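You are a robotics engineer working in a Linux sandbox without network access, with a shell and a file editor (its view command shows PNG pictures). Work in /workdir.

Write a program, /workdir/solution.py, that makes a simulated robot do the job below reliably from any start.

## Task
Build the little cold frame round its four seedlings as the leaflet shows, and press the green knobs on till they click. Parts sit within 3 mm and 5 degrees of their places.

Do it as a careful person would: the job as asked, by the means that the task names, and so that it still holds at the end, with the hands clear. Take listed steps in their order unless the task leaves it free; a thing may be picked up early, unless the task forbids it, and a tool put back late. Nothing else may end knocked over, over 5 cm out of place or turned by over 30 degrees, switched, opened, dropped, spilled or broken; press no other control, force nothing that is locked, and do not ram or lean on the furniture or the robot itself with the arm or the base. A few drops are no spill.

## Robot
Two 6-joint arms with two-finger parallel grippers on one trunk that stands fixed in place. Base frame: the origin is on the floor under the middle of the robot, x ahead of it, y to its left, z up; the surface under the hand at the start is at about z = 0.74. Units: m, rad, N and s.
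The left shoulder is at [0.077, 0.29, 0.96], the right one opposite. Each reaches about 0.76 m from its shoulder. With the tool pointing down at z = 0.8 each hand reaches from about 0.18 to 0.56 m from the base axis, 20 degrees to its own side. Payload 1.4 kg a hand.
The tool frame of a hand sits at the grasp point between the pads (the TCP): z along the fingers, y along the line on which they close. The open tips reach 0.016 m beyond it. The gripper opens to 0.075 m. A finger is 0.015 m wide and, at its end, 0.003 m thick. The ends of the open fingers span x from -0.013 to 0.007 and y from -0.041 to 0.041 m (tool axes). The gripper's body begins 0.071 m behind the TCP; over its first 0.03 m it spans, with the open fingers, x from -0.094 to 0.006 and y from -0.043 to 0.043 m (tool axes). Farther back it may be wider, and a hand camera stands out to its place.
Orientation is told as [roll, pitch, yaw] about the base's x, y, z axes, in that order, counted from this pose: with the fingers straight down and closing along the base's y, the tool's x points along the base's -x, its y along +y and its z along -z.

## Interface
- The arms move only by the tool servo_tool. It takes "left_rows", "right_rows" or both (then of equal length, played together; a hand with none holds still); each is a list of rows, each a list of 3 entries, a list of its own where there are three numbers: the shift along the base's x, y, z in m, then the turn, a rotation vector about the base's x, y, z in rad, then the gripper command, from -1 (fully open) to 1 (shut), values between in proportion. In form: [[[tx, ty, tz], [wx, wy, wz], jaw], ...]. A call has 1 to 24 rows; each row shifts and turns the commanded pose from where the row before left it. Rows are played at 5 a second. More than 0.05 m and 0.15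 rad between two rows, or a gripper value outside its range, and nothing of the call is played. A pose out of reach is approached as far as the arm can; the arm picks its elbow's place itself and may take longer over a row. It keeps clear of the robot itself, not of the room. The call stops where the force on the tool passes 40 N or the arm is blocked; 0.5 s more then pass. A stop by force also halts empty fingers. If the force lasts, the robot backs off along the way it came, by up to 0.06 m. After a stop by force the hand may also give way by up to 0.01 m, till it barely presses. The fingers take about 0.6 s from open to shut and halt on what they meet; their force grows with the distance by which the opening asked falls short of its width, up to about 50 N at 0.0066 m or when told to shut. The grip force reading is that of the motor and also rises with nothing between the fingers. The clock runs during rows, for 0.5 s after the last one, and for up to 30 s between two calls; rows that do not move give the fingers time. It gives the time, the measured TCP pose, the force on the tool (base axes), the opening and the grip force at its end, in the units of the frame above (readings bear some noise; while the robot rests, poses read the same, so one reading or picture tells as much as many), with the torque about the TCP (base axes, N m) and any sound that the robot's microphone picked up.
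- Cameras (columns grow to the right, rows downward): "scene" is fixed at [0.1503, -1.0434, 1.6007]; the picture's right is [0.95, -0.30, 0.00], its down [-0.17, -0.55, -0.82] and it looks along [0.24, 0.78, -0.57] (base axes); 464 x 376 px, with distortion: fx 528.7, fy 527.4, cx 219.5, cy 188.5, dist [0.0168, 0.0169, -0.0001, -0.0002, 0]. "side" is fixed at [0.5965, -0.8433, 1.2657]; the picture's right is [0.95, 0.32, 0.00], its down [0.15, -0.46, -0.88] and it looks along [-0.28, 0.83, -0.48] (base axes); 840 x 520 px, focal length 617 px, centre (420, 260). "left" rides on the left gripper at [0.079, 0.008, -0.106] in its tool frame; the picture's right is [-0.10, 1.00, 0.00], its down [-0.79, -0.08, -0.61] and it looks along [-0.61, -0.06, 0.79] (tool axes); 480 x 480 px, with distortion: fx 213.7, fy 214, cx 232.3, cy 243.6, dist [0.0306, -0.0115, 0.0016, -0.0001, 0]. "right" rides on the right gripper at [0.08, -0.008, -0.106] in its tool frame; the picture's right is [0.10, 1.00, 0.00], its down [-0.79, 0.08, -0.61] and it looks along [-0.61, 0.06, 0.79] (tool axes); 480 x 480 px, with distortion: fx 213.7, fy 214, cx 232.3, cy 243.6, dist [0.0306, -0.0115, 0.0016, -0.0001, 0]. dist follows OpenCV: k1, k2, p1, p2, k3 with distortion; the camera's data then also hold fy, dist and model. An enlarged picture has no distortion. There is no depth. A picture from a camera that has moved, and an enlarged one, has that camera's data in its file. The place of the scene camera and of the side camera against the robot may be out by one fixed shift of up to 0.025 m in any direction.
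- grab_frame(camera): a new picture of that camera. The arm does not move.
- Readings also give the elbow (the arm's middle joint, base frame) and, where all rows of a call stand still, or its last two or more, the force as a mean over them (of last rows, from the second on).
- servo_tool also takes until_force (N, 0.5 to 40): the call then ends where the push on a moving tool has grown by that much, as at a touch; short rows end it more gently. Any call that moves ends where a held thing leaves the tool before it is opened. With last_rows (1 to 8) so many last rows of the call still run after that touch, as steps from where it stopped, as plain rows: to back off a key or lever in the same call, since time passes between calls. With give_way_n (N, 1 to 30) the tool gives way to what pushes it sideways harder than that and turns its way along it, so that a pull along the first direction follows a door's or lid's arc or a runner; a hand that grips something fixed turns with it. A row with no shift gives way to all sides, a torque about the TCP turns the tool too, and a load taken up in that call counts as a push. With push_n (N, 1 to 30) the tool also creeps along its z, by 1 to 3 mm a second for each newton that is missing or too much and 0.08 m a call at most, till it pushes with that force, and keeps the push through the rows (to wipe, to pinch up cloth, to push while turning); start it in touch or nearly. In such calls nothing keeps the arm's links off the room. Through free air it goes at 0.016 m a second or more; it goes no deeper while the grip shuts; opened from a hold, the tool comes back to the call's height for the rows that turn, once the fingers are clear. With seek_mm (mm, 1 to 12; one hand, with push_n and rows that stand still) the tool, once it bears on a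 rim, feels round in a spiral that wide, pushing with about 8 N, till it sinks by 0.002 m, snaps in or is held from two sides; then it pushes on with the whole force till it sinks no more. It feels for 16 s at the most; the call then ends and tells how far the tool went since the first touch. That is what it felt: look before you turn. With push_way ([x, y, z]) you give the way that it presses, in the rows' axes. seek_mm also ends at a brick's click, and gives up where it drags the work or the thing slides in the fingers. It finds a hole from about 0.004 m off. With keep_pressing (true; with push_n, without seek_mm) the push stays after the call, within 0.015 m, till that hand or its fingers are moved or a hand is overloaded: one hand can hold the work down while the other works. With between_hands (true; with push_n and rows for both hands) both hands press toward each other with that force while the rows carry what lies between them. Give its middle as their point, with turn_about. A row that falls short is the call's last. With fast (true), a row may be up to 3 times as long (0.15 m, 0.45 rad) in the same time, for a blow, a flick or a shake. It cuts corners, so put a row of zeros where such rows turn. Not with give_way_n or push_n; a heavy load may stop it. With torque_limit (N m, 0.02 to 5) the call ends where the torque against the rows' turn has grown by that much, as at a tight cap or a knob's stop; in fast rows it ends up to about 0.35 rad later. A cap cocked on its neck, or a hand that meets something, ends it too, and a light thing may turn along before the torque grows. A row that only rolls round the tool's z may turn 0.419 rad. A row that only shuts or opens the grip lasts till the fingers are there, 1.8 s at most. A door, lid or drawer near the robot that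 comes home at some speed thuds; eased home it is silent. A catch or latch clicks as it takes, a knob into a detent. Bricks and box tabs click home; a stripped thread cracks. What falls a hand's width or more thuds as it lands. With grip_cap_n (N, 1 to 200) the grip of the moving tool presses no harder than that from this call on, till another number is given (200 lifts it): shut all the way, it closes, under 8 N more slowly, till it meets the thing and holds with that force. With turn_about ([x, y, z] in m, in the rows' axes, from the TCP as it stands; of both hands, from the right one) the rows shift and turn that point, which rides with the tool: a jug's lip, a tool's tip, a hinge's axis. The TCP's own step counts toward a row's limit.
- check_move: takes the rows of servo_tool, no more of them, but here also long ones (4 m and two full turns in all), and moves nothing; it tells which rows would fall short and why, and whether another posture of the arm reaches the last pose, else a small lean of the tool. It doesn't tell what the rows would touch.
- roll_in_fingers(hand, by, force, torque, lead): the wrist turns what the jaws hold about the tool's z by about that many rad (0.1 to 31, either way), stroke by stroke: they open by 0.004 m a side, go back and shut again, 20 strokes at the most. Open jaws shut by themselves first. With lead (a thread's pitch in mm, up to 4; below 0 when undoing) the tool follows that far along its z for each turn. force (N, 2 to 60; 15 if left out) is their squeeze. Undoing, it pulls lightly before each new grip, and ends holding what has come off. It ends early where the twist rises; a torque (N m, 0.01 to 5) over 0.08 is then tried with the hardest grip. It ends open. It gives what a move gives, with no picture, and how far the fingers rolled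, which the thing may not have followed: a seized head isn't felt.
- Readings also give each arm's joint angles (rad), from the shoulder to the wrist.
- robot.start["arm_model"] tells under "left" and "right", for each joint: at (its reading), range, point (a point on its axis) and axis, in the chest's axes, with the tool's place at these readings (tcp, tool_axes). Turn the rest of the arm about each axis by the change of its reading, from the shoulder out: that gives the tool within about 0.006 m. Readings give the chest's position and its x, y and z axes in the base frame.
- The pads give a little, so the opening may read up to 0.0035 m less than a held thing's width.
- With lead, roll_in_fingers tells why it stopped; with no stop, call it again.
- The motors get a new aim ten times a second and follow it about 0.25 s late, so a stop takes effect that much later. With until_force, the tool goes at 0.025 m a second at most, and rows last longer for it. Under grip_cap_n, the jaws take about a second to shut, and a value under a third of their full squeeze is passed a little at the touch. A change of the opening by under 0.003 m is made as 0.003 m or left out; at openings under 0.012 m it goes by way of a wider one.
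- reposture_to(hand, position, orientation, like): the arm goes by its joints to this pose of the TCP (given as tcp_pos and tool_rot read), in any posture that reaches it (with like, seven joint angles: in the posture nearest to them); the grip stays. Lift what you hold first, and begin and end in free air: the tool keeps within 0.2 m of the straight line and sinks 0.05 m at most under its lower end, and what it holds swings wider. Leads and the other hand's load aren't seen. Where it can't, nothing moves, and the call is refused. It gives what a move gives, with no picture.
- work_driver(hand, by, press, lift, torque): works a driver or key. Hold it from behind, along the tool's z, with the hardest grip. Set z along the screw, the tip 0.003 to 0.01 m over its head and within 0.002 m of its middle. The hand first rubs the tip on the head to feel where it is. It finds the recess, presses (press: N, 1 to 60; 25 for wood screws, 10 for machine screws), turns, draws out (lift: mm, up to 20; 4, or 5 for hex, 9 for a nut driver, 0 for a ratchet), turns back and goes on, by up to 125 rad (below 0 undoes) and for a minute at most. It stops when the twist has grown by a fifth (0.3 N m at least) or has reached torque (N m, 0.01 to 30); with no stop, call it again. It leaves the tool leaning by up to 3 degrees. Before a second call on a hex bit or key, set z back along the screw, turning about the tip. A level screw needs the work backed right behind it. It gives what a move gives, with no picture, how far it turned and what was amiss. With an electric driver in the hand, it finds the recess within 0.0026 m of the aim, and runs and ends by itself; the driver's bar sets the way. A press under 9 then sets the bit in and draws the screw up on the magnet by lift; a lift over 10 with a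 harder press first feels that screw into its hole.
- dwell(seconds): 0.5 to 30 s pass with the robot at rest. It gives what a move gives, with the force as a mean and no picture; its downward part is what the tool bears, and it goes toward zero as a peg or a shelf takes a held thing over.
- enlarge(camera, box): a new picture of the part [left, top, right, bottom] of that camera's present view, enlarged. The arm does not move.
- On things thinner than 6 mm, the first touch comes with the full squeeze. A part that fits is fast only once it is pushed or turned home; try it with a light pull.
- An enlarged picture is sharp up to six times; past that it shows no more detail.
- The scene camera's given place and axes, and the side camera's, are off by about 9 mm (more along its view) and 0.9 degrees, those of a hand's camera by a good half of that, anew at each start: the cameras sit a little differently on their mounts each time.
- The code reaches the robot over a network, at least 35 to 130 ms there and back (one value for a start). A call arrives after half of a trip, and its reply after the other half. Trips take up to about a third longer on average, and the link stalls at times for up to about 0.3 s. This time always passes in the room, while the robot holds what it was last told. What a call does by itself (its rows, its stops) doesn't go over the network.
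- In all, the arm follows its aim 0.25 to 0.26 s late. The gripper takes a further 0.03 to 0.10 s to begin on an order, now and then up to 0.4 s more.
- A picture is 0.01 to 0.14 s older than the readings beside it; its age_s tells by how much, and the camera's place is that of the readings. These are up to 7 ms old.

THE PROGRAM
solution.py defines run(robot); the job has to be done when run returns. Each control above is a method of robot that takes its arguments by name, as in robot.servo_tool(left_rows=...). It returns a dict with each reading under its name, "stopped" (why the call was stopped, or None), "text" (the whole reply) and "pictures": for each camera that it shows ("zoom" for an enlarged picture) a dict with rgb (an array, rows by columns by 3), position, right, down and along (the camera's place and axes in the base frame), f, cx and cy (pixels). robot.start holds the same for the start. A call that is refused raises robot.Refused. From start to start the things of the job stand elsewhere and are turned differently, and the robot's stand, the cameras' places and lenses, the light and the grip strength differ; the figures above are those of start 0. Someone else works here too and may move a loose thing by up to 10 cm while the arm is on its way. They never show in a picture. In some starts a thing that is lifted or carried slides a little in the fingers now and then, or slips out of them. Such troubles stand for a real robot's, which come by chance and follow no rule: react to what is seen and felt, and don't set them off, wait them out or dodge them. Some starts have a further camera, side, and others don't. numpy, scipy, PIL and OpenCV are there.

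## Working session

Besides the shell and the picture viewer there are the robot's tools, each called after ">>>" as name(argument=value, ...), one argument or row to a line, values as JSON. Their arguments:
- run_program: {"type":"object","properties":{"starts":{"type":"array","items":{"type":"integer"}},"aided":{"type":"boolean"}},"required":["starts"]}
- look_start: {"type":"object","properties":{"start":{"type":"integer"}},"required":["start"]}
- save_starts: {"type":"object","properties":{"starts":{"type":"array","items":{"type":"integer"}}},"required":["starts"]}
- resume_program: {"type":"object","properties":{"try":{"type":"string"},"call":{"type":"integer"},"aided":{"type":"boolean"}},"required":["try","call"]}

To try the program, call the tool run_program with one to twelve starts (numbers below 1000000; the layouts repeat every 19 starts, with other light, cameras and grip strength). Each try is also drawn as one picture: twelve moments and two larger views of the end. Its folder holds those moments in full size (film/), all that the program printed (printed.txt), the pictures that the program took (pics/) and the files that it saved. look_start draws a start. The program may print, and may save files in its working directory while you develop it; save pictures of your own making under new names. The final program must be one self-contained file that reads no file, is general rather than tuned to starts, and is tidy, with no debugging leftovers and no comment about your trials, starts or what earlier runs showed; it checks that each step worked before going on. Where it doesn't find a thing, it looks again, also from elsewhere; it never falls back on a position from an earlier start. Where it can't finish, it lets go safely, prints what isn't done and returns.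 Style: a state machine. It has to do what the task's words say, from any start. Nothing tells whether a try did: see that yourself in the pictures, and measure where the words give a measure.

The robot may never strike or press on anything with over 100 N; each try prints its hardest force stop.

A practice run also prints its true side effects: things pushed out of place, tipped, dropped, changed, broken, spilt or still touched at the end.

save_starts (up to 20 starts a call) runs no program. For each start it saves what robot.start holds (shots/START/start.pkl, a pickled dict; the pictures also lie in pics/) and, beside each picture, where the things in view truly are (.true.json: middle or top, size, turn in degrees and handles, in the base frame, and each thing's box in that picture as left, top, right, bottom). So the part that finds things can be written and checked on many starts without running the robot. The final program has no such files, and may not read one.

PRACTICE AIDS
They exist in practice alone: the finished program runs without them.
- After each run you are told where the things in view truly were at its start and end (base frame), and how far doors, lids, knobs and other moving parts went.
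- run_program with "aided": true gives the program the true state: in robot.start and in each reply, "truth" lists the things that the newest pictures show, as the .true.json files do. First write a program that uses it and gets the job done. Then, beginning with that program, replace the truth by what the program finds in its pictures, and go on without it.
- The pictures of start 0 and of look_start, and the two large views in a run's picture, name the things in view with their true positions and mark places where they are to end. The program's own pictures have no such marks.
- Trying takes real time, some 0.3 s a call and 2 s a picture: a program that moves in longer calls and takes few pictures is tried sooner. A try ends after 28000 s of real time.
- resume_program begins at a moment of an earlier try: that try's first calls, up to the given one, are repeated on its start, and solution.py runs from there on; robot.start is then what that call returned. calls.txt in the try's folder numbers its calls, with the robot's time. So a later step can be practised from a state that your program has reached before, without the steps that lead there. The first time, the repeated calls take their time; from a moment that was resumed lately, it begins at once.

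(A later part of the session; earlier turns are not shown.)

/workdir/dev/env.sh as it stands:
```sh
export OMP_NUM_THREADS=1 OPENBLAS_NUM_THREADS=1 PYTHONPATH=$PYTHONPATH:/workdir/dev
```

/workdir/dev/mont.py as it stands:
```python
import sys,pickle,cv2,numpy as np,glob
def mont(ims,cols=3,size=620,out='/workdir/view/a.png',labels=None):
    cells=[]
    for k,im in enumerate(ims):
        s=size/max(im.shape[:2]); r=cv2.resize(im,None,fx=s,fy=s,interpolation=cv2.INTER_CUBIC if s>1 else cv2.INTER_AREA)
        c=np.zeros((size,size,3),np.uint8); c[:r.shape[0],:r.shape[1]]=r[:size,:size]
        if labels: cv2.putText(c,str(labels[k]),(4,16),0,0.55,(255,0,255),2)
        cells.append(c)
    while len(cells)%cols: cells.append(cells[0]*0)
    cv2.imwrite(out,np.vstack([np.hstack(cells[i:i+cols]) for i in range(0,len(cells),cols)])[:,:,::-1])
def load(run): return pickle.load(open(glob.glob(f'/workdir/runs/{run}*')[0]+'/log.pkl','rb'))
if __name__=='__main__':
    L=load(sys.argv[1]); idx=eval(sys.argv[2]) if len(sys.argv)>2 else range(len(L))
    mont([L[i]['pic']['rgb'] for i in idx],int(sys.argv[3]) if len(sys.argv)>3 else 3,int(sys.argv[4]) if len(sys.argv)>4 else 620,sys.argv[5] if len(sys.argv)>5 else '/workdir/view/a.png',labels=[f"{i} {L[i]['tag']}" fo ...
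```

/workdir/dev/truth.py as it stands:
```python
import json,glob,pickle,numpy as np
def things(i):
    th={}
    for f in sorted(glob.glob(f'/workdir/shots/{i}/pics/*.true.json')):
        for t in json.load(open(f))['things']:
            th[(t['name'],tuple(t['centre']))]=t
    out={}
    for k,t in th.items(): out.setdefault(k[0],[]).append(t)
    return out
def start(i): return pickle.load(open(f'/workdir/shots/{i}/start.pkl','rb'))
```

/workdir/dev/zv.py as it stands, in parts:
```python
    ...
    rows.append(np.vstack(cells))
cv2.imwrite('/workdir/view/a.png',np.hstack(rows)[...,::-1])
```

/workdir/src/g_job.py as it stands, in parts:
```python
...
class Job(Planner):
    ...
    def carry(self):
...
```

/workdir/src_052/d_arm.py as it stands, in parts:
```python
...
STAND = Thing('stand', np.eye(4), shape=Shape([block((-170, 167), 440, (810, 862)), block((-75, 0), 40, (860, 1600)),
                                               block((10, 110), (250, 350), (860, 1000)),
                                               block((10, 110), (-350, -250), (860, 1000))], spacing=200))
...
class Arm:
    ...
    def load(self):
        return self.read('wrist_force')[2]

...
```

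>>> run_program(
  starts=[134,135,136,137,138,139,140,141,142,143,144,145],
)

```text
start 134: the program ran to its end; ended at 988 s after 909 calls; force stops 0; side effects: none; picture: runs/058_start134/film.png
truly, at the start (base frame, m): frame base middle [0.456, 0.121, 0.751], turned -91.0 degrees; potted seedling middle [0.489, -0.288, 0.776], turned -95.0 degrees; potted seedling middle [0.687, -0.217, 0.776], turned -49.0 degrees; potted seedling middle [0.296, -0.261, 0.776], turned -7.0 degrees; potted seedling middle [0.393, -0.256, 0.776], turned -18.0 degrees; corner post middle [0.512, -0.052, 0.814], turned -173.0 degrees; corner post middle [0.519, -0.107, 0.814], turned 97.0 degrees; corner post middle [0.526, -0.163, 0.814], turned -173.0 degrees; corner post middle [0.532, -0.218, 0.814], turned 97.0 degrees; short pane middle [0.473, 0.392, 0.791], turned -98.0 degrees; short pane middle [0.512, 0.386, 0.791], turned -98.0 degrees; long pane middle [0.552, 0.381, 0.791], turned -98.0 degrees; long pane middle [0.592, 0.375, 0.791], turned -98.0 degrees; top frame middle [0.329, 0.396, 0.748], turned -80.0 degrees; frame lid middle [0.34, -0.062, 0.755], turned -86.0 degrees; frame lid middle [0.28, -0.159, 0.755], turned 92.0 degrees
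truly, at the end (base frame, m): frame base middle [0.456, 0.121, 0.751], turned -91.0 degrees; potted seedling middle [0.487, 0.079, 0.788], turned -50.0 degrees; potted seedling middle [0.427, 0.165, 0.788], turned -95.0 degrees; potted seedling middle [0.486, 0.163, 0.788], turned 37.0 degrees; potted seedling middle [0.425, 0.079, 0.788], turned 86.0 degrees; corner post middle [0.522, 0.215, 0.814], turned 179.0 degrees; corner post middle [0.39, 0.026, 0.814], turned -1.0 degrees; corner post middle [0.393, 0.217, 0.814], turned -91.0 degrees; corner post middle [0.52, 0.025, 0.814], turned 90.0 degrees; short pane middle [0.455, 0.025, 0.807], turned 179.0 degrees; short pane middle [0.458, 0.216, 0.807], turned 179.0 degrees; long pane middle [0.391, 0.122, 0.807], turned 89.0 degrees; long pane middle [0.521, 0.12, 0.807], turned 89.0 degrees; top frame middle [0.457, 0.121, 0.862], turned -91.0 degrees; frame lid middle [0.457, 0.166, 0.88], turned -91.0 degrees; frame lid middle [0.457, 0.075, 0.88], turned 89.0 degrees
done {'pot': 4, 'post': 4, 'short pane': 2, 'long pane': 2, 'frame': 1, 'knob': 4, 'lid': 2} cpu 156 mem 423

start 135: the program ran to its end; ended at 1272 s after 1022 calls; force stops 0; side effects: none; picture: runs/058_start135/film.png
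truly, at the start (base frame, m): frame base middle [0.355, 0.015, 0.751], turned -91.0 degrees; potted seedling middle [0.616, -0.165, 0.776], turned 34.0 degrees; potted seedling middle [0.415, -0.152, 0.776], turned 13.0 degrees; potted seedling middle [0.361, -0.423, 0.776], turned 114.0 degrees; potted seedling middle [0.385, -0.286, 0.776], turned -63.0 degrees; corner post middle [0.496, -0.118, 0.814], turned 179.0 degrees; corner post middle [0.495, -0.174, 0.814], turned 89.0 degrees; corner post middle [0.494, -0.23, 0.814], turned 179.0 degrees; corner post middle [0.494, -0.286, 0.814], turned 89.0 degrees; short pane middle [0.426, 0.301, 0.791], turned -73.0 degrees; short pane middle [0.465, 0.312, 0.791], turned -73.0 degrees; long pane middle [0.503, 0.324, 0.791], turned -73.0 degrees; long pane middle [0.541, 0.335, 0.791], turned -73.0 degrees; top frame middle [0.275, 0.298, 0.748], turned -89.0 degrees; frame lid middle [0.277, -0.185, 0.755], turned -91.0 degrees; frame lid middle [0.283, -0.312, 0.755], turned -97.0 degrees
truly, at the end (base frame, m): frame base middle [0.355, 0.015, 0.751], turned -91.0 degrees; potted seedling middle [0.385, -0.028, 0.788], turned 63.0 degrees; potted seedling middle [0.323, -0.028, 0.788], turned -33.0 degrees; potted seedling middle [0.324, 0.056, 0.788], turned 128.0 degrees; potted seedling middle [0.386, 0.056, 0.788], turned -47.0 degrees; corner post middle [0.421, 0.109, 0.814], turned 179.0 degrees; corner post middle [0.288, -0.079, 0.814], turned -2.0 degrees; corner post middle [0.291, 0.111, 0.814], turned -90.0 degrees; corner post middle [0.418, -0.082, 0.814], turned 89.0 degrees; short pane middle [0.354, -0.08, 0.807], turned -1.0 degrees; short pane middle [0.356, 0.11, 0.807], turned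 -1.0 degrees; long pane middle [0.419, 0.014, 0.807], turned -91.0 degrees; long pane middle [0.29, 0.015, 0.807], turned -91.0 degrees; top frame middle [0.355, 0.015, 0.862], turned -91.0 degrees; frame lid middle [0.277, -0.185, 0.755], turned -91.0 degrees; frame lid middle [0.283, -0.312, 0.755], turned -97.0 degrees
73 grasp trouble: the knob is not where it should be
709 choose trouble: no grasp gets a knob to its place
741 choose trouble: no grasp gets a knob to its place
776 choose trouble: no grasp gets a knob to its place
811 choose trouble: no grasp gets a knob to its place
846 choose trouble: no grasp gets a knob to its place
881 choose trouble: no grasp gets a knob to its place
916 choose trouble: no grasp gets a knob to its place
951 choose trouble: no grasp gets a knob to its place
986 choose trouble: no grasp gets a knob to its place
1021 choose trouble: no grasp gets a knob to its place
Stopped, since no grasp gets a knob to its place.
Not done: 1 x knob, 2 x lid.
done {'pot': 4, 'post': 4, 'short pane': 2, 'long pane': 2, 'frame': 1, 'knob': 3, 'lid': 0} cpu 195 mem 374

start 136: the program ran to its end; ended at 937 s after 806 calls; force stops 0; side effects: none; picture: runs/058_start136/film.png
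truly, at the start (base frame, m): frame base middle [0.429, 0.229, 0.751], turned 87.0 degrees; potted seedling middle [0.393, -0.159, 0.776], turned 50.0 degrees; potted seedling middle [0.294, -0.194, 0.776], turned -172.0 degrees; potted seedling middle [0.263, 0.199, 0.776], turned 179.0 degrees; potted seedling middle [0.41, -0.248, 0.776], turned 82.0 degrees; corner post middle [0.521, 0.061, 0.814], turned -178.0 degrees; corner post middle [0.522, 0.005, 0.814], turned 92.0 degrees; corner post middle [0.524, -0.051, 0.814], turned -178.0 degrees; corner post middle [0.526, -0.107, 0.814], turned 92.0 degrees; short pane middle [0.449, 0.51, 0.791], turned -79.0 degrees; short pane middle [0.488, 0.518, 0.791], turned -79.0 degrees; long pane middle [0.527, 0.526, 0.791], turned -79.0 degrees; long pane middle [0.566, 0.533, 0.791], turned -79.0 degrees; top frame middle [0.317, 0.506, 0.748], turned -91.0 degrees; frame lid middle [0.272, 0.036, 0.755], turned -87.0 degrees; frame lid middle [0.338, -0.065, 0.755], turned -95.0 degrees
truly, at the end (base frame, m): frame base middle [0.429, 0.229, 0.751], turned 87.0 degrees; potted seedling middle [0.457, 0.184, 0.788], turned 90.0 degrees; potted seedling middle [0.461, 0.269, 0.788], turned -116.0 degrees; potted seedling middle [0.402, 0.271, 0.788], turned -96.0 degrees; potted seedling middle [0.397, 0.188, 0.788], turned 153.0 degrees; corner post middle [0.369, 0.327, 0.814], turned -94.0 degrees; corner post middle [0.499, 0.32, 0.814], turned 176.0 degrees; corner post middle [0.488, 0.13, 0.814], turned 88.0 degrees; corner post middle [0.358, 0.138, 0.814], turned -3.0 degrees; short pane middle [0.424, 0.133, 0.807], turned 177.0 degrees; short pane middle [0.435, 0.323, 0.807], turned 177.0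 degrees; long pane middle [0.494, 0.225, 0.807], turned 87.0 degrees; long pane middle [0.364, 0.232, 0.807], turned 87.0 degrees; top frame middle [0.428, 0.229, 0.862], turned -93.0 degrees; frame lid middle [0.426, 0.184, 0.88], turned -93.0 degrees; frame lid middle [0.431, 0.273, 0.88], turned -94.0 degrees
done {'pot': 4, 'post': 4, 'short pane': 2, 'long pane': 2, 'frame': 1, 'knob': 4, 'lid': 2} cpu 113 mem 482

start 137: the program ran to its end; ended at 1150 s after 1047 calls; force stops 0; side effects: none; picture: runs/058_start137/film.png
truly, at the start (base frame, m): frame base middle [0.495, -0.064, 0.751], turned 170.0 degrees; potted seedling middle [0.29, -0.175, 0.776], turned 77.0 degrees; potted seedling middle [0.412, -0.44, 0.776], turned 84.0 degrees; potted seedling middle [0.589, -0.512, 0.776], turned 102.0 degrees; potted seedling middle [0.471, -0.286, 0.776], turned -92.0 degrees; corner post middle [0.54, -0.211, 0.814], turned 180.0 degrees; corner post middle [0.54, -0.267, 0.814], turned 90.0 degrees; corner post middle [0.54, -0.323, 0.814], turned 180.0 degrees; corner post middle [0.54, -0.379, 0.814], turned 90.0 degrees; short pane middle [0.492, 0.261, 0.791], turned -87.0 degrees; short pane middle [0.532, 0.263, 0.791], turned -87.0 degrees; long pane middle [0.572, 0.265, 0.791], turned -87.0 degrees; long pane middle [0.612, 0.267, 0.791], turned -87.0 degrees; top frame middle [0.374, 0.246, 0.748], turned -89.0 degrees; frame lid middle [0.363, -0.278, 0.755], turned -64.0 degrees; frame lid middle [0.315, -0.446, 0.755], turned -8.0 degrees
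truly, at the end (base frame, m): frame base middle [0.46, -0.047, 0.751], turned 170.0 degrees; potted seedling middle [0.495, -0.083, 0.788], turned 6.0 degrees; potted seedling middle [0.506, -0.023, 0.788], turned 163.0 degrees; potted seedling middle [0.415, -0.068, 0.788], turned 153.0 degrees; potted seedling middle [0.424, -0.009, 0.788], turned -57.0 degrees; corner post middle [0.566, 0.0, 0.814], turned 170.0 degrees; corner post middle [0.355, -0.094, 0.814], turned -10.0 degrees; corner post middle [0.378, 0.034, 0.814], turned -99.0 degrees; corner post middle [0.542, -0.128, 0.814], turned 80.0 degrees; short pane middle [0.554, -0.064, 0.807], turned -100.0 degrees; short pane middle [0.367, -0.03, 0.807], turned -100.0 degrees; long pane middle [0.449, -0.111, 0.807], turned -10.0 degrees; long pane middle [0.473, 0.017, 0.807], turned -10.0 degrees; top frame middle [0.46, -0.047, 0.862], turned 170.0 degrees; frame lid middle [0.416, -0.038, 0.88], turned -10.0 degrees; frame lid middle [0.505, -0.055, 0.88], turned -10.0 degrees
830 grasp trouble: the knob is not where it should be
done {'pot': 4, 'post': 4, 'short pane': 2, 'long pane': 2, 'frame': 1, 'knob': 4, 'lid': 2} cpu 169 mem 534

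start 138: the program ran to its end; ended at 901 s after 817 calls; force stops 0; side effects: none; picture: runs/058_start138/film.png
truly, at the start (base frame, m): frame base middle [0.44, -0.03, 0.751], turned -90.0 degrees; potted seedling middle [0.284, -0.124, 0.776], turned -68.0 degrees; potted seedling middle [0.322, -0.463, 0.776], turned 125.0 degrees; potted seedling middle [0.575, -0.082, 0.776], turned -176.0 degrees; potted seedling middle [0.563, -0.484, 0.776], turned 11.0 degrees; corner post middle [0.549, -0.187, 0.814], turned 177.0 degrees; corner post middle [0.546, -0.243, 0.814], turned 87.0 degrees; corner post middle [0.543, -0.299, 0.814], turned 177.0 degrees; corner post middle [0.54, -0.355, 0.814], turned 87.0 degrees; short pane middle [0.491, 0.2, 0.791], turned -54.0 degrees; short pane middle [0.523, 0.223, 0.791], turned -54.0 degrees; long pane middle [0.555, 0.247, 0.791], turned -54.0 degrees; long pane middle [0.588, 0.27, 0.791], turned -54.0 degrees; top frame middle [0.325, 0.225, 0.748], turned -90.0 degrees; frame lid middle [0.314, -0.225, 0.755], turned -119.0 degrees; frame lid middle [0.441, -0.247, 0.755], turned 173.0 degrees
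truly, at the end (base frame, m): frame base middle [0.44, -0.03, 0.751], turned -90.0 degrees; potted seedling middle [0.47, -0.073, 0.788], turned -143.0 degrees; potted seedling middle [0.47, 0.012, 0.788], turned 141.0 degrees; potted seedling middle [0.41, 0.011, 0.788], turned -161.0 degrees; potted seedling middle [0.411, -0.071, 0.788], turned 56.0 degrees; corner post middle [0.505, 0.065, 0.814], turned -180.0 degrees; corner post middle [0.375, -0.125, 0.814], turned 0.0 degrees; corner post middle [0.375, 0.065, 0.814], turned -90.0 degrees; corner post middle [0.505, -0.125, 0.814], turned 90.0 degrees; short pane middle [0.441, -0.125, 0.807], turned 0.0 degrees; short pane middle [0.441, 0.065, 0.807], turned 0.0 degrees; long pane middle [0.506, -0.03, 0.807], turned -90.0 degrees; long pane middle [0.375, -0.03, 0.807], turned -90.0 degrees; top frame middle [0.44, -0.03, 0.862], turned -90.0 degrees; frame lid middle [0.439, 0.015, 0.88], turned -90.0 degrees; frame lid middle [0.439, -0.074, 0.88], turned -90.0 degrees
done {'pot': 4, 'post': 4, 'short pane': 2, 'long pane': 2, 'frame': 1, 'knob': 4, 'lid': 2} cpu 134 mem 414

start 139: the program ran to its end; ended at 895 s after 763 calls; force stops 0; side effects: none; picture: runs/058_start139/film.png
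truly, at the start (base frame, m): frame base middle [0.388, -0.001, 0.751], turned 0.0 degrees; potted seedling middle [0.213, -0.123, 0.776], turned -90.0 degrees; potted seedling middle [0.268, -0.198, 0.776], turned -28.0 degrees; potted seedling middle [0.337, -0.159, 0.776], turned 89.0 degrees; potted seedling middle [0.377, -0.404, 0.776], turned -131.0 degrees; corner post middle [0.502, -0.158, 0.814], turned -167.0 degrees; corner post middle [0.514, -0.213, 0.814], turned 103.0 degrees; corner post middle [0.527, -0.267, 0.814], turned -167.0 degrees; corner post middle [0.539, -0.322, 0.814], turned 103.0 degrees; short pane middle [0.436, 0.29, 0.791], turned -101.0 degrees; short pane middle [0.476, 0.283, 0.791], turned -101.0 degrees; long pane middle [0.515, 0.275, 0.791], turned -101.0 degrees; long pane middle [0.554, 0.268, 0.791], turned -101.0 degrees; top frame middle [0.275, 0.28, 0.748], turned -90.0 degrees; frame lid middle [0.226, -0.394, 0.755], turned -163.0 degrees; frame lid middle [0.386, -0.261, 0.755], turned -67.0 degrees
truly, at the end (base frame, m): frame base middle [0.388, -0.001, 0.751], turned 0.0 degrees; potted seedling middle [0.432, 0.03, 0.788], turned 120.0 degrees; potted seedling middle [0.43, -0.03, 0.788], turned -74.0 degrees; potted seedling middle [0.345, 0.029, 0.788], turned 45.0 degrees; potted seedling middle [0.345, -0.032, 0.788], turned -71.0 degrees; corner post middle [0.293, 0.064, 0.814], turned -90.0 degrees; corner post middle [0.483, 0.064, 0.814], turned -179.0 degrees; corner post middle [0.293, -0.066, 0.814], turned -1.0 degrees; corner post middle [0.483, -0.066, 0.814], turned 90.0 degrees; short pane middle [0.484, -0.001, 0.807], turned 90.0 degrees; short pane middle [0.294, -0.001, 0.807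], turned 90.0 degrees; long pane middle [0.389, -0.066, 0.807], turned 180.0 degrees; long pane middle [0.389, 0.063, 0.807], turned -180.0 degrees; top frame middle [0.388, -0.001, 0.862], turned -180.0 degrees; frame lid middle [0.432, -0.001, 0.88], turned 0.0 degrees; frame lid middle [0.344, -0.001, 0.88], turned 0.0 degrees
done {'pot': 4, 'post': 4, 'short pane': 2, 'long pane': 2, 'frame': 1, 'knob': 4, 'lid': 2} cpu 116 mem 536

start 140: the program ran to its end; ended at 829 s after 744 calls; force stops 0; side effects: none; picture: runs/058_start140/film.png
truly, at the start (base frame, m): frame base middle [0.357, 0.051, 0.751], turned -84.0 degrees; potted seedling middle [0.224, -0.137, 0.776], turned 93.0 degrees; potted seedling middle [0.662, -0.294, 0.776], turned -33.0 degrees; potted seedling middle [0.393, -0.26, 0.776], turned -38.0 degrees; potted seedling middle [0.35, -0.405, 0.776], turned 34.0 degrees; corner post middle [0.502, -0.137, 0.814], turned 177.0 degrees; corner post middle [0.499, -0.193, 0.814], turned 87.0 degrees; corner post middle [0.496, -0.249, 0.814], turned 177.0 degrees; corner post middle [0.494, -0.305, 0.814], turned 87.0 degrees; short pane middle [0.434, 0.313, 0.791], turned -95.0 degrees; short pane middle [0.474, 0.31, 0.791], turned -95.0 degrees; long pane middle [0.514, 0.306, 0.791], turned -95.0 degrees; long pane middle [0.554, 0.303, 0.791], turned -95.0 degrees; top frame middle [0.298, 0.351, 0.748], turned -96.0 degrees; frame lid middle [0.363, -0.15, 0.755], turned -53.0 degrees; frame lid middle [0.261, -0.294, 0.755], turned -109.0 degrees
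truly, at the end (base frame, m): frame base middle [0.357, 0.051, 0.751], turned -84.0 degrees; potted seedling middle [0.384, 0.095, 0.788], turned 159.0 degrees; potted seedling middle [0.323, 0.091, 0.788], turned 20.0 degrees; potted seedling middle [0.332, 0.006, 0.788], turned -92.0 degrees; potted seedling middle [0.393, 0.012, 0.788], turned 40.0 degrees; corner post middle [0.432, -0.037, 0.814], turned 96.0 degrees; corner post middle [0.303, -0.05, 0.814], turned 6.0 degrees; corner post middle [0.283, 0.139, 0.814], turned -84.0 degrees; corner post middle [0.412, 0.152, 0.814], turned -172.0 degrees; short pane middle [0.368, -0.044, 0.807], turned -174.0 degrees; short pane middle [0.348, 0.145, 0.807], turned -174.0 degrees; long pane middle [0.422, 0.057, 0.807], turned 96.0 degrees; long pane middle [0.293, 0.044, 0.807], turned 96.0 degrees; top frame middle [0.357, 0.051, 0.862], turned -84.0 degrees; frame lid middle [0.362, 0.007, 0.88], turned -84.0 degrees; frame lid middle [0.352, 0.095, 0.88], turned -84.0 degrees
done {'pot': 4, 'post': 4, 'short pane': 2, 'long pane': 2, 'frame': 1, 'knob': 4, 'lid': 2} cpu 115 mem 313

start 141: the program ran to its end; ended at 926 s after 827 calls; force stops 0; side effects: none; picture: runs/058_start141/film.png
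truly, at the start (base frame, m): frame base middle [0.44, 0.17, 0.751], turned -90.0 degrees; potted seedling middle [0.281, -0.294, 0.776], turned 114.0 degrees; potted seedling middle [0.411, -0.307, 0.776], turned 103.0 degrees; potted seedling middle [0.58, 0.183, 0.776], turned -65.0 degrees; potted seedling middle [0.629, -0.28, 0.776], turned 132.0 degrees; corner post middle [0.525, -0.054, 0.814], turned 164.0 degrees; corner post middle [0.51, -0.108, 0.814], turned 74.0 degrees; corner post middle [0.495, -0.162, 0.814], turned 164.0 degrees; corner post middle [0.48, -0.216, 0.814], turned 74.0 degrees; short pane middle [0.475, 0.482, 0.791], turned -95.0 degrees; short pane middle [0.515, 0.479, 0.791], turned -95.0 degrees; long pane middle [0.555, 0.475, 0.791], turned -95.0 degrees; long pane middle [0.594, 0.472, 0.791], turned -95.0 degrees; top frame middle [0.348, 0.446, 0.748], turned -89.0 degrees; frame lid middle [0.31, -0.027, 0.755], turned 22.0 degrees; frame lid middle [0.327, -0.176, 0.755], turned -10.0 degrees
truly, at the end (base frame, m): frame base middle [0.44, 0.17, 0.751], turned -90.0 degrees; potted seedling middle [0.411, 0.213, 0.788], turned 99.0 degrees; potted seedling middle [0.409, 0.129, 0.788], turned -152.0 degrees; potted seedling middle [0.47, 0.213, 0.788], turned -50.0 degrees; potted seedling middle [0.471, 0.127, 0.788], turned -138.0 degrees; corner post middle [0.505, 0.075, 0.814], turned 91.0 degrees; corner post middle [0.505, 0.265, 0.814], turned 180.0 degrees; corner post middle [0.375, 0.265, 0.814], turned -89.0 degrees; corner post middle [0.375, 0.075, 0.814], turned 0.0 degrees; short pane middle [0.441, 0.075, 0.807], turned -180.0 degrees; short pane middle [0.44, 0.265, 0.807], turned 180.0 degrees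; long pane middle [0.505, 0.171, 0.807], turned 90.0 degrees; long pane middle [0.375, 0.17, 0.807], turned 90.0 degrees; top frame middle [0.44, 0.17, 0.862], turned -90.0 degrees; frame lid middle [0.44, 0.126, 0.88], turned 90.0 degrees; frame lid middle [0.441, 0.215, 0.88], turned 90.0 degrees
done {'pot': 4, 'post': 4, 'short pane': 2, 'long pane': 2, 'frame': 1, 'knob': 4, 'lid': 2} cpu 125 mem 411

start 142: the program ran to its end; ended at 1503 s after 1202 calls; force stops 0; side effects: none; picture: runs/058_start142/film.png
truly, at the start (base frame, m): frame base middle [0.459, 0.136, 0.751], turned -89.0 degrees; potted seedling middle [0.618, 0.076, 0.776], turned 178.0 degrees; potted seedling middle [0.741, -0.093, 0.776], turned -166.0 degrees; potted seedling middle [0.471, -0.355, 0.776], turned -17.0 degrees; potted seedling middle [0.441, -0.262, 0.776], turned -74.0 degrees; corner post middle [0.546, -0.071, 0.814], turned 177.0 degrees; corner post middle [0.543, -0.127, 0.814], turned 87.0 degrees; corner post middle [0.54, -0.183, 0.814], turned 177.0 degrees; corner post middle [0.537, -0.239, 0.814], turned 87.0 degrees; short pane middle [0.478, 0.379, 0.791], turned -89.0 degrees; short pane middle [0.518, 0.379, 0.791], turned -89.0 degrees; long pane middle [0.558, 0.38, 0.791], turned -89.0 degrees; long pane middle [0.598, 0.38, 0.791], turned -89.0 degrees; top frame middle [0.343, 0.401, 0.748], turned -99.0 degrees; frame lid middle [0.345, -0.07, 0.755], turned -99.0 degrees; frame lid middle [0.322, -0.183, 0.755], turned -82.0 degrees
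truly, at the end (base frame, m): frame base middle [0.457, 0.136, 0.751], turned -90.0 degrees; potted seedling middle [0.488, 0.177, 0.788], turned 148.0 degrees; potted seedling middle [0.427, 0.179, 0.788], turned -166.0 degrees; potted seedling middle [0.427, 0.094, 0.788], turned 43.0 degrees; potted seedling middle [0.488, 0.095, 0.788], turned -56.0 degrees; corner post middle [0.521, 0.231, 0.814], turned -180.0 degrees; corner post middle [0.522, 0.041, 0.814], turned 90.0 degrees; corner post middle [0.391, 0.23, 0.814], turned -90.0 degrees; corner post middle [0.392, 0.04, 0.814], turned 0.0 degrees; short pane middle [0.457, 0.041, 0.807], turned -180.0 degrees; short pane middle [0.455, 0.231, 0.807], turned -180.0 degrees; long pane middle [0.392, 0.135, 0.807], turned 90.0 degrees; long pane middle [0.522, 0.135, 0.807], turned 90.0 degrees; top frame middle [0.456, 0.135, 0.862], turned -90.0 degrees; frame lid middle [0.345, -0.07, 0.755], turned -99.0 degrees; frame lid middle [0.322, -0.183, 0.755], turned -82.0 degrees
809 carry trouble: the right arm was stopped on its way: stopped in row 4 (right hand): the held thing left the tool; the commanded pose is now the measured one
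848 grasp trouble: the left hand does not get round the knob
899 grasp trouble: the left hand does not get round the knob
937 choose trouble: no grasp gets a knob to its place
988 grasp trouble: the knob is not where it should be
1026 choose trouble: no grasp gets a knob to its place
1061 choose trouble: no grasp gets a knob to its place
1096 choose trouble: no grasp gets a knob to its place
1131 choose trouble: no grasp gets a knob to its place
1166 choose trouble: no grasp gets a knob to its place
1201 choose trouble: no grasp gets a knob to its place
Stopped, since no grasp gets a knob to its place.
Not done: 1 x knob, 2 x lid.
done {'pot': 4, 'post': 4, 'short pane': 2, 'long pane': 2, 'frame': 1, 'knob': 3, 'lid': 0} cpu 205 mem 431

start 143: the program ran to its end; ended at 1412 s after 1109 calls; force stops 0; side effects: none; picture: runs/058_start143/film.png
truly, at the start (base frame, m): frame base middle [0.456, 0.16, 0.751], turned 82.0 degrees; potted seedling middle [0.404, -0.264, 0.776], turned -26.0 degrees; potted seedling middle [0.564, -0.281, 0.776], turned 167.0 degrees; potted seedling middle [0.31, -0.348, 0.776], turned 0.0 degrees; potted seedling middle [0.305, -0.219, 0.776], turned -28.0 degrees; corner post middle [0.559, -0.009, 0.814], turned -178.0 degrees; corner post middle [0.561, -0.065, 0.814], turned 92.0 degrees; corner post middle [0.563, -0.121, 0.814], turned -178.0 degrees; corner post middle [0.564, -0.177, 0.814], turned 92.0 degrees; short pane middle [0.502, 0.417, 0.791], turned -82.0 degrees; short pane middle [0.541, 0.423, 0.791], turned -82.0 degrees; long pane middle [0.581, 0.429, 0.791], turned -82.0 degrees; long pane middle [0.621, 0.435, 0.791], turned -82.0 degrees; top frame middle [0.357, 0.461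, 0.748], turned 76.0 degrees; frame lid middle [0.347, -0.035, 0.755], turned -92.0 degrees; frame lid middle [0.391, -0.128, 0.755], turned -84.0 degrees
truly, at the end (base frame, m): frame base middle [0.445, 0.154, 0.751], turned 88.0 degrees; potted seedling middle [0.475, 0.112, 0.788], turned 78.0 degrees; potted seedling middle [0.415, 0.113, 0.788], turned -150.0 degrees; potted seedling middle [0.416, 0.197, 0.788], turned -1.0 degrees; potted seedling middle [0.477, 0.197, 0.788], turned -60.0 degrees; corner post middle [0.513, 0.247, 0.814], turned 179.0 degrees; corner post middle [0.507, 0.057, 0.814], turned 89.0 degrees; corner post middle [0.383, 0.252, 0.814], turned -92.0 degrees; corner post middle [0.377, 0.062, 0.814], turned -2.0 degrees; short pane middle [0.443, 0.059, 0.807], turned 178.0 degrees; short pane middle [0.449, 0.249, 0.807], turned 178.0 degrees; long pane middle [0.38, 0.157, 0.807], turned 88.0 degrees; long pane middle [0.51, 0.153, 0.807], turned 88.0 degrees; top frame middle [0.445, 0.154, 0.862], turned 88.0 degrees; frame lid middle [0.347, -0.035, 0.755], turned -92.0 degrees; frame lid middle [0.391, -0.128, 0.755], turned -84.0 degrees
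103 grasp trouble: the knob is not where it should be
787 choose trouble: no grasp gets a knob to its place
820 choose trouble: no grasp gets a knob to its place
856 choose trouble: no grasp gets a knob to its place
892 choose trouble: no grasp gets a knob to its place
928 choose trouble: no grasp gets a knob to its place
964 choose trouble: no grasp gets a knob to its place
1000 choose trouble: no grasp gets a knob to its place
1036 choose trouble: no grasp gets a knob to its place
1072 choose trouble: no grasp gets a knob to its place
1108 choose trouble: no grasp gets a knob to its place
Stopped, since no grasp gets a knob to its place.
Not done: 1 x knob, 2 x lid.
done {'pot': 4, 'post': 4, 'short pane': 2, 'long pane': 2, 'frame': 1, 'knob': 3, 'lid': 0} cpu 218 mem 408

start 144: the program ran to its end; ended at 1520 s after 1137 calls; force stops 0; side effects: none; picture: runs/058_start144/film.png
truly, at the start (base frame, m): frame base middle [0.402, 0.148, 0.751], turned 2.0 degrees; potted seedling middle [0.49, 0.009, 0.776], turned -110.0 degrees; potted seedling middle [0.748, -0.264, 0.776], turned -77.0 degrees; potted seedling middle [0.467, -0.395, 0.776], turned -51.0 degrees; potted seedling middle [0.282, -0.283, 0.776], turned 165.0 degrees; corner post middle [0.487, -0.09, 0.814], turned -172.0 degrees; corner post middle [0.495, -0.146, 0.814], turned 98.0 degrees; corner post middle [0.502, -0.201, 0.814], turned -172.0 degrees; corner post middle [0.51, -0.256, 0.814], turned 98.0 degrees; short pane middle [0.491, 0.4, 0.791], turned -101.0 degrees; short pane middle [0.53, 0.392, 0.791], turned -101.0 degrees; long pane middle [0.569, 0.385, 0.791], turned -101.0 degrees; long pane middle [0.609, 0.377, 0.791], turned -101.0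 degrees; top frame middle [0.35, 0.399, 0.748], turned -84.0 degrees; frame lid middle [0.386, -0.276, 0.755], turned 93.0 degrees; frame lid middle [0.34, -0.122, 0.755], turned -72.0 degrees
truly, at the end (base frame, m): frame base middle [0.402, 0.147, 0.751], turned 2.0 degrees; potted seedling middle [0.358, 0.176, 0.788], turned -169.0 degrees; potted seedling middle [0.446, 0.119, 0.788], turned 15.0 degrees; potted seedling middle [0.361, 0.116, 0.788], turned 27.0 degrees; potted seedling middle [0.444, 0.178, 0.788], turned -127.0 degrees; corner post middle [0.494, 0.215, 0.814], turned -179.0 degrees; corner post middle [0.304, 0.208, 0.814], turned -88.0 degrees; corner post middle [0.31, 0.078, 0.814], turned 2.0 degrees; corner post middle [0.5, 0.086, 0.814], turned 92.0 degrees; short pane middle [0.496, 0.151, 0.807], turned 93.0 degrees; short pane middle [0.307, 0.142, 0.807], turned 93.0 degrees; long pane middle [0.405, 0.082, 0.807], turned -177.0 degrees; long pane middle [0.399, 0.212, 0.807], turned -178.0 degrees; top frame middle [0.402, 0.147, 0.862], turned -178.0 degrees; frame lid middle [0.386, -0.276, 0.755], turned 93.0 degrees; frame lid middle [0.34, -0.122, 0.755], turned -72.0 degrees
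74 carry trouble: the right arm was stopped on its way: stopped in row 8 (right hand): the held thing left the tool; the commanded pose is now the measured one
301 carry trouble: the right arm was stopped on its way: stopped in row 6 (right hand): the held thing left the tool; the commanded pose is now the measured one
312 verify trouble: the post is not where it should be
419 verify trouble: the grooves of a post face another way than they seemed to
808 carry trouble: the left arm was stopped on its way: stopped in row 8 (left hand): the held thing left the tool; the commanded pose is now the measured one
959 choose trouble: no grasp gets the fallen knob up
995 choose trouble: no grasp gets the fallen knob up
1030 choose trouble: no grasp gets the fallen knob up
1065 choose trouble: no grasp gets the fallen knob up
1100 choose trouble: no grasp gets the fallen knob up
1136 choose trouble: no grasp gets the fallen knob up
Stopped, since no grasp gets the fallen knob up.
Not done: 1 x knob, 2 x lid.
done {'pot': 4, 'post': 4, 'short pane': 2, 'long pane': 2, 'frame': 1, 'knob': 3, 'lid': 0} cpu 185 mem 475

start 145: the program ran to its end; ended at 1057 s after 903 calls; force stops 0; side effects: none; picture: runs/058_start145/film.png
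truly, at the start (base frame, m): frame base middle [0.448, 0.042, 0.751], turned -2.0 degrees; potted seedling middle [0.63, -0.011, 0.776], turned 107.0 degrees; potted seedling middle [0.452, -0.379, 0.776], turned -97.0 degrees; potted seedling middle [0.533, -0.456, 0.776], turned -111.0 degrees; potted seedling middle [0.373, -0.46, 0.776], turned -58.0 degrees; corner post middle [0.511, -0.139, 0.814], turned -150.0 degrees; corner post middle [0.54, -0.188, 0.814], turned 120.0 degrees; corner post middle [0.568, -0.236, 0.814], turned -150.0 degrees; corner post middle [0.596, -0.284, 0.814], turned 120.0 degrees; short pane middle [0.51, 0.319, 0.791], turned -93.0 degrees; short pane middle [0.55, 0.317, 0.791], turned -93.0 degrees; long pane middle [0.59, 0.315, 0.791], turned -93.0 degrees; long pane middle [0.63, 0.312, 0.791], turned -93.0 degrees; top frame middle [0.372, 0.338, 0.748], turned -89.0 degrees; frame lid middle [0.344, -0.178, 0.755], turned -73.0 degrees; frame lid middle [0.345, -0.297, 0.755], turned -83.0 degrees
truly, at the end (base frame, m): frame base middle [0.439, 0.039, 0.751], turned 5.0 degrees; potted seedling middle [0.395, 0.065, 0.788], turned 53.0 degrees; potted seedling middle [0.479, 0.072, 0.788], turned -77.0 degrees; potted seedling middle [0.4, 0.005, 0.788], turned -46.0 degrees; potted seedling middle [0.484, 0.013, 0.788], turned 7.0 degrees; corner post middle [0.528, 0.112, 0.814], turned -174.0 degrees; corner post middle [0.35, -0.035, 0.814], turned 6.0 degrees; corner post middle [0.339, 0.095, 0.814], turned -85.0 degrees; corner post middle [0.54, -0.017, 0.814], turned 95.0 degrees; short pane middle [0.534, 0.048, 0.807], turned 95.0 degrees; short pane middle [0.344, 0.03, 0.807], turned 95.0 degrees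; long pane middle [0.434, 0.104, 0.807], turned -175.0 degrees; long pane middle [0.445, -0.026, 0.807], turned -175.0 degrees; top frame middle [0.439, 0.039, 0.862], turned -175.0 degrees; frame lid middle [0.483, 0.043, 0.88], turned 6.0 degrees; frame lid middle [0.395, 0.035, 0.88], turned 6.0 degrees
840 grasp trouble: the lid is not where it should be
done {'pot': 4, 'post': 4, 'short pane': 2, 'long pane': 2, 'frame': 1, 'knob': 4, 'lid': 2} cpu 156 mem 546
```

```bash
cd /workdir/dev; . ./env.sh; for s in 134 136 137 138 139 140 141 145; do rm -rf ../runs/058_start$s/{pics,fits,film}; done; for s in 135 143 142 144; do echo == $s; grep "STATE grasp.*knob\|STATE grasp.*base\|TROUBLE\|seek" ../runs/058_start$s/trace.txt | cut -c1-125 | head -24 | awk '!/no grasp/ || c++<2' | head -20; done
```

```text
== 135
  61   90.5 STATE grasp left knob [232.9  -99.27 740.  ] to [510.  60. 740.] tilt 20
  73  110.1 TROUBLE the knob is not where it should be
 107  159.9   seek knob True [218.67  -3.26 740.  ] lean 0 False
 107  159.9 STATE grasp left knob [224.99  27.7  740.  ] to [510.  60. 740.] tilt 20
 602  670.6 STATE grasp left knob [443.88 174.2  740.  ] to [290. 108. 871.] tilt 0
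 640  712.7 STATE grasp left knob [510.76  59.92 739.01] to [289. -82. 871.] tilt 20
 677  756.7 STATE grasp left knob [530.3  115.93 740.  ] to [420. 107. 871.] tilt 20
 709  792.8 TROUBLE no grasp gets a knob to its place
 741  840.8   seek knob True [219.74  -2.36 740.  ] lean 0 False
 741  840.8 TROUBLE no grasp gets a knob to its place
 776  893.3   seek knob True [219.39  -2.57 740.  ] lean 0 False
 811  945.9   seek knob True [219.44  -2.15 740.  ] lean 0 False
 846  998.5   seek knob True [219.16  -1.87 740.  ] lean 0 False
 881 1050.5   seek knob True [218.78  -1.7  740.  ] lean 0 False
 916 1104.3   seek knob True [219.26  -2.11 740.  ] lean 0 False
 951 1158.0   seek knob True [218.97  -2.3  740.  ] lean 0 False
 986 1210.4   seek knob True [219.21  -2.32 740.  ] lean 0 False
== 143
  62   92.8 STATE grasp left base [456.75 162.63 762.  ] to [442. 150. 762.] tilt 20
  71  107.7 STATE grasp left knob [321.94 112.26 740.  ] to [270.  60. 740.] tilt 0
  92  131.5 STATE grasp left knob [613.84 107.45 740.  ] to [270. 120. 740.] tilt 30
 103  150.6 TROUBLE the knob is not where it should be
 139  205.4   seek knob True [572.23  62.85 740.  ] lean 0 False
 668  778.0 STATE grasp left knob [252.08 -41.15 740.  ] to [516. 249. 870.] tilt 20
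 709  824.6 STATE grasp left knob [269.71  59.44 738.87] to [380.  64. 870.] tilt 20
 736  859.5 STATE grasp left knob [379.7   63.39 871.64] to [379.  63. 870.] tilt 20
 753  879.8 STATE grasp left knob [306.7  252.22 740.  ] to [386. 252. 870.] tilt 0
 787  923.9 TROUBLE no grasp gets a knob to its place
 820  972.5   seek knob True [572.55  63.88 740.  ] lean 0 False
 820  972.5 TROUBLE no grasp gets a knob to its place
 856 1026.5   seek knob True [571.9   63.39 740.  ] lean 0 False
 892 1080.5   seek knob True [572.39  63.57 740.  ] lean 0 False
 928 1135.6   seek knob True [572.51  63.45 740.  ] lean 0 False
 964 1190.1   seek knob True [572.52  64.25 740.  ] lean 0 False
1000 1243.0   seek knob True [572.9   65.02 740.  ] lean 0 False
1036 1296.9   seek knob True [572.67  64.04 740.  ] lean 0 False
== 142
  63   88.7 STATE grasp left knob [486.49 281.97 740.  ] to [300.  30. 740.] tilt 0
 678  743.7 STATE grasp left knob [257.55 106.4  740.  ] to [527.  42. 870.] tilt 30
 721  789.0 STATE grasp left knob [300.28  30.42 738.35] to [524. 232. 870.] tilt 20
 763  832.9 STATE grasp left knob [305.17 172.7  740.  ] to [394. 230. 870.] tilt 0
 798  875.8 STATE grasp right knob [478.3  -61.24 740.  ] to [396.  41. 869.] tilt 20
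 809  891.6 TROUBLE the right arm was stopped on its way: stopped in row 4 (right hand): the held thing left the tool; the co
 840  937.4   seek knob True [671.48  61.48 744.6 ] lean 31 False
 840  937.4 STATE grasp left knob [671.48  61.48 744.6 ] to [270.  30. 740.] tilt 25
 848  955.2 TROUBLE the left hand does not get round the knob
 882 1006.7   seek knob True [671.    55.58 744.16] lean 28 False
 882 1006.7 STATE grasp left knob [671.    55.58 744.16] to [360. 420. 740.] tilt 0
 899 1027.1 TROUBLE the left hand does not get round the knob
 937 1081.4   seek knob True [663.3   58.24 740.  ] lean 0 False
 937 1081.4 TROUBLE no grasp gets a knob to its place
 972 1135.7   seek knob True [673.64  61.1  745.88] lean 41 False
 972 1135.7 STATE grasp right knob [673.64  61.1  745.88] to [270.  30. 740.] tilt 0
 988 1160.6 TROUBLE the knob is not where it should be
1026 1215.9   seek knob True [665.51  89.7  740.  ] lean 0 False
1026 1215.9 TROUBLE no grasp gets a knob to its place
1061 1271.7   seek knob True [666.34  90.12 740.  ] lean 0 False
== 144
  74  125.6 TROUBLE the right arm was stopped on its way: stopped in row 8 (right hand): the held thing left the tool; the co
 110  188.0   seek pot True [ 346.97 -181.25  740.  ] lean 0 False
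 301  415.4 TROUBLE the right arm was stopped on its way: stopped in row 6 (right hand): the held thing left the tool; the co
 312  423.8 TROUBLE the post is not where it should be
 351  482.7   fit 100 seek post [0.17 0.89 0.8 ] base 1.4/0.1 hand 1.2/0.2 hand 0.1/0.4 post 3.5/0.5
 355  492.2   seek post True [515.05   6.6  752.46] lean 91 False
 419  557.4 TROUBLE the grooves of a post face another way than they seemed to
 797  998.1 STATE grasp left knob [ 250.85 -122.46  740.  ] to [495. 217. 870.] tilt 20
 808 1016.2 TROUBLE the left arm was stopped on its way: stopped in row 8 (left hand): the held thing left the tool; the comm
 846 1071.9   seek knob True [566.94 -13.86 748.98] lean 83 False
 846 1071.9 STATE grasp left knob [305.04  16.79 740.  ] to [306. 212. 870.] tilt 0
 879 1118.0 STATE grasp left knob [363.1   12.15 740.  ] to [496. 216. 870.] tilt 20
 920 1169.1 STATE grasp left knob [624.5  243.81 740.  ] to [310.  81. 870.] tilt 30
 959 1219.1 TROUBLE no grasp gets the fallen knob up
 995 1275.5   seek knob True [566.83 -13.42 749.  ] lean 83 False
 995 1275.5 TROUBLE no grasp gets the fallen knob up
1030 1333.8   seek knob True [566.69 -13.41 748.95] lean 83 False
1065 1393.0   seek knob True [567.12 -14.41 748.93] lean 83 False
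1100 1451.2   seek knob True [567.45 -13.47 748.92] lean 83 False
1136 1511.2   seek knob True [567.37 -13.29 749.07] lean 83 False
```

```bash
cd /workdir/dev; . ./env.sh; cat > top.py <<'E'
from util import *
def top(j,extra=(),S=900):
    im=np.full((int(.7*S),int(1.1*S),3),235,np.uint8)
    px=lambda p:np.c_[(0.58-p[:,1])*S,(0.82-p[:,0])*S].astype(np.int32)
    col={'knob':(0,170,0),'pot':(200,90,40),'lid':(60,60,200),'leaflet':(190,190,190),'stand':(90,90,90)}
    for t in [STAND]+j.things+list(extra):
        for s in t.shape.solids:
            cv2.polylines(im,[cv2.convexHull(px(carry(t.pose,s)))],True,col.get(t.kind,(140,100,60) if t.kind not in('finger','palm','link') else (220,0,220)),1,cv2.LINE_AA)
    for x in np.arange(.2,.81,.1): cv2.putText(im,'%.1f'%x,(2,int((.82-x)*S)+4),0,.4,(0,0,0))
    for y in np.arange(-.5,.51,.1): cv2.putText(im,'%.1f'%y,(int((.58-y)*S)-10,12),0,.4,(0,0,0))
    return im
if __name__=='__main__':
    ims=[top(load(f'/workdir/runs/{a.split(":")[0]}/snaps/{a.split(":")[1]}.pkl')[2],S=700) for a in sys.argv[1:]]
    ims+=[0*ims[0]]*(len(ims)%2)
    cv2.imwrite('/workdir/view/a.png',np.vstack([np.hstack(ims[k:k+2]) for k in range(0,len(ims),2)])[...,::-1])
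E
python top.py 058_start135:741 058_start143:820 058_start142:937 058_start144:995
```

```text
(no output)
```

View /workdir/view/a.png

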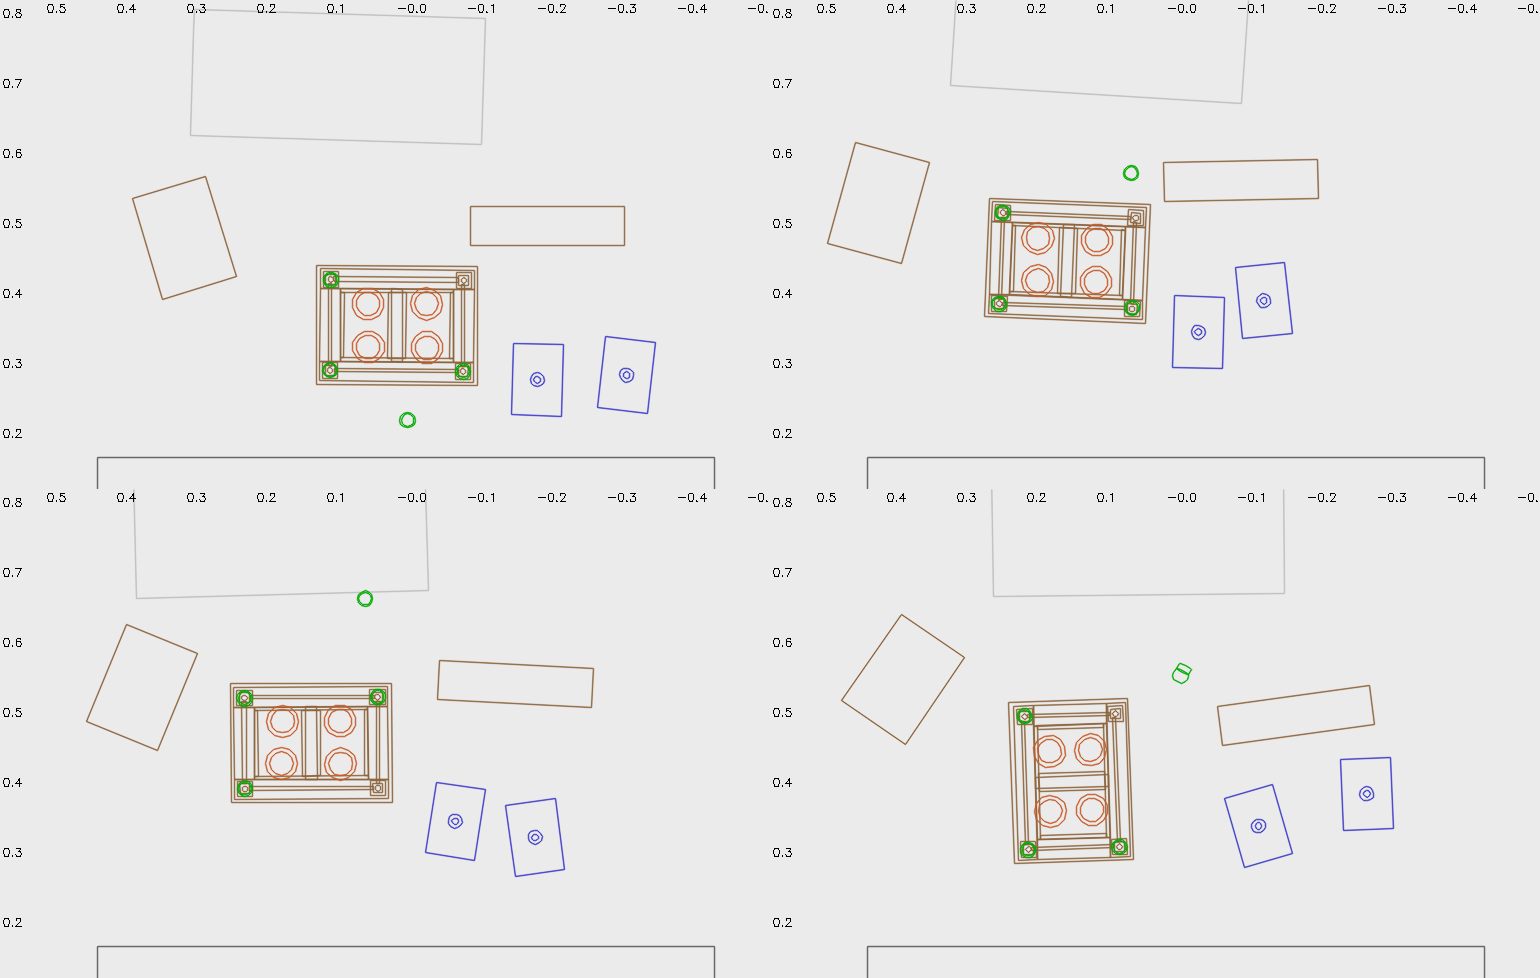

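```bash
cd /workdir/dev; . ./env.sh; grep -n "knob" ../src/b_shapes.py ../src/c_vision.py; grep -n "^RESTS" -B6 -A10 ../src/b_shapes.py; grep -n "^class Thing" -A48 ../src/b_shapes.py; grep -n "'leaflet'" -A3 ../src/b_shapes.py
```

```text
../src/b_shapes.py:187:def knob_shape():
../src/b_shapes.py:189:    marks = [('knob', 1, np.vstack([ring(4, 16, count=4), [(0, 0, 8)]])), ('knob', -1, ring(24, 14, count=8))]
../src/b_shapes.py:233:          'short pane': pane_shape(117), 'frame': frame_shape(), 'knob': knob_shape(), 'lid': lid_shape(),
../src/b_shapes.py:243:# The ways in which a kind of part can rest on the table. A knob stays on any side of its round head.
../src/b_shapes.py:246:         'knob': [STANDING] + [resting('knob', tilt) for tilt in (83, 110, 140, 170)]}
../src/c_vision.py:9:GREENS = ('pot', 'knob')
../src/c_vision.py:75:                         'knob': plant * ramp(warm, -0.2, -0.4), 'leaf': plant * ramp(warm, -0.4, -0.2)}
239-    pose, shape = turn('y', tilt * DEG), SHAPES[kind]
240-    return shift(*-carry(pose, shape.centre[None])[0, :2], -carry(pose, shape.skin)[:, 2].min()) @ pose
241-
242-
243-# The ways in which a kind of part can rest on the table. A knob stays on any side of its round head.
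244-STANDING, LEANING = np.eye(4), 8 * DEG
245:RESTS = {'pot': [STANDING, resting('pot', 82.6)], 'post': [resting('post', 90), resting('post', 0)], 'frame': [STANDING], 'lid': [STANDING],
246-         'knob': [STANDING] + [resting('knob', tilt) for tilt in (83, 110, 140, 170)]}
247-
248-
249-class Node:
250-    """Has a pose, and may ride on a parent node at an offset."""
251-
252-    def __init__(self, offset, parent=None):
253-        self.offset, self.parent = offset, parent
254-
255-    @property
266:class Thing(Node):
267-    def __init__(self, kind, offset, parent=None, shape=None):
268-        super().__init__(offset, parent)
269-        self.kind, self.shape = kind, shape or SHAPES[kind]
270-
271-    def middle(self):
272-        return carry(self.pose, self.shape.centre[None])[0]
273-
274-    def mark(self):
275-        """The middle of its first colour mark."""
276-        return carry(self.pose, self.shape.marks[0][2]).mean(0)
277-
278-    def leans(self):
279-        return lean(self.pose) > LEANING
280-
281-    def corners(self):
282-        return carry(self.pose, np.vstack(self.shape.solids))
283-
284-    def hides(self, points, eye):
285-        inward = inverse(self.pose)
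286-        return self.shape.opaque.hides(carry(inward, points), carry(inward, eye[None])[0], 0.5 * MM)
287-
288-
289-def clearance(movers, things, table=True, enough=0.04):
290-    """For each of the movers' stacked poses the least distance from the table and the things, exact up to enough."""
291-    least, boxes = enough, [(thing, thing.corners().min(0) - enough, thing.corners().max(0) + enough) for thing in things]
292-    for mover in movers:
293-        poses = mover.pose.reshape(-1, 4, 4)
294-        points = poses[:, :3, :3] @ mover.shape.skin.T + poses[:, :3, 3:]
295-        lows, highs = points.min(2), points.max(2)
296-        least = np.minimum(least, lows[:, 2] - TABLE * table)
297-        for thing, low, high in boxes:
298-            close = np.flatnonzero(((highs > low) & (lows < high)).all(1))
299-            if len(close):
300-                rows, columns = np.nonzero(((points[close] > low[:, None]) & (points[close] < high[:, None])).all(1))
301-                inside = carry(inverse(thing.pose), points[close[rows], :, columns])
302-                np.minimum.at(least, close[rows], thing.shape.distance(inside))
303-    return least
234:          'post rack': post_rack_shape(), 'pane rack': pane_rack_shape(), 'leaflet': leaflet_shape()}
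235-
236-
237-def resting(kind, tilt):
```

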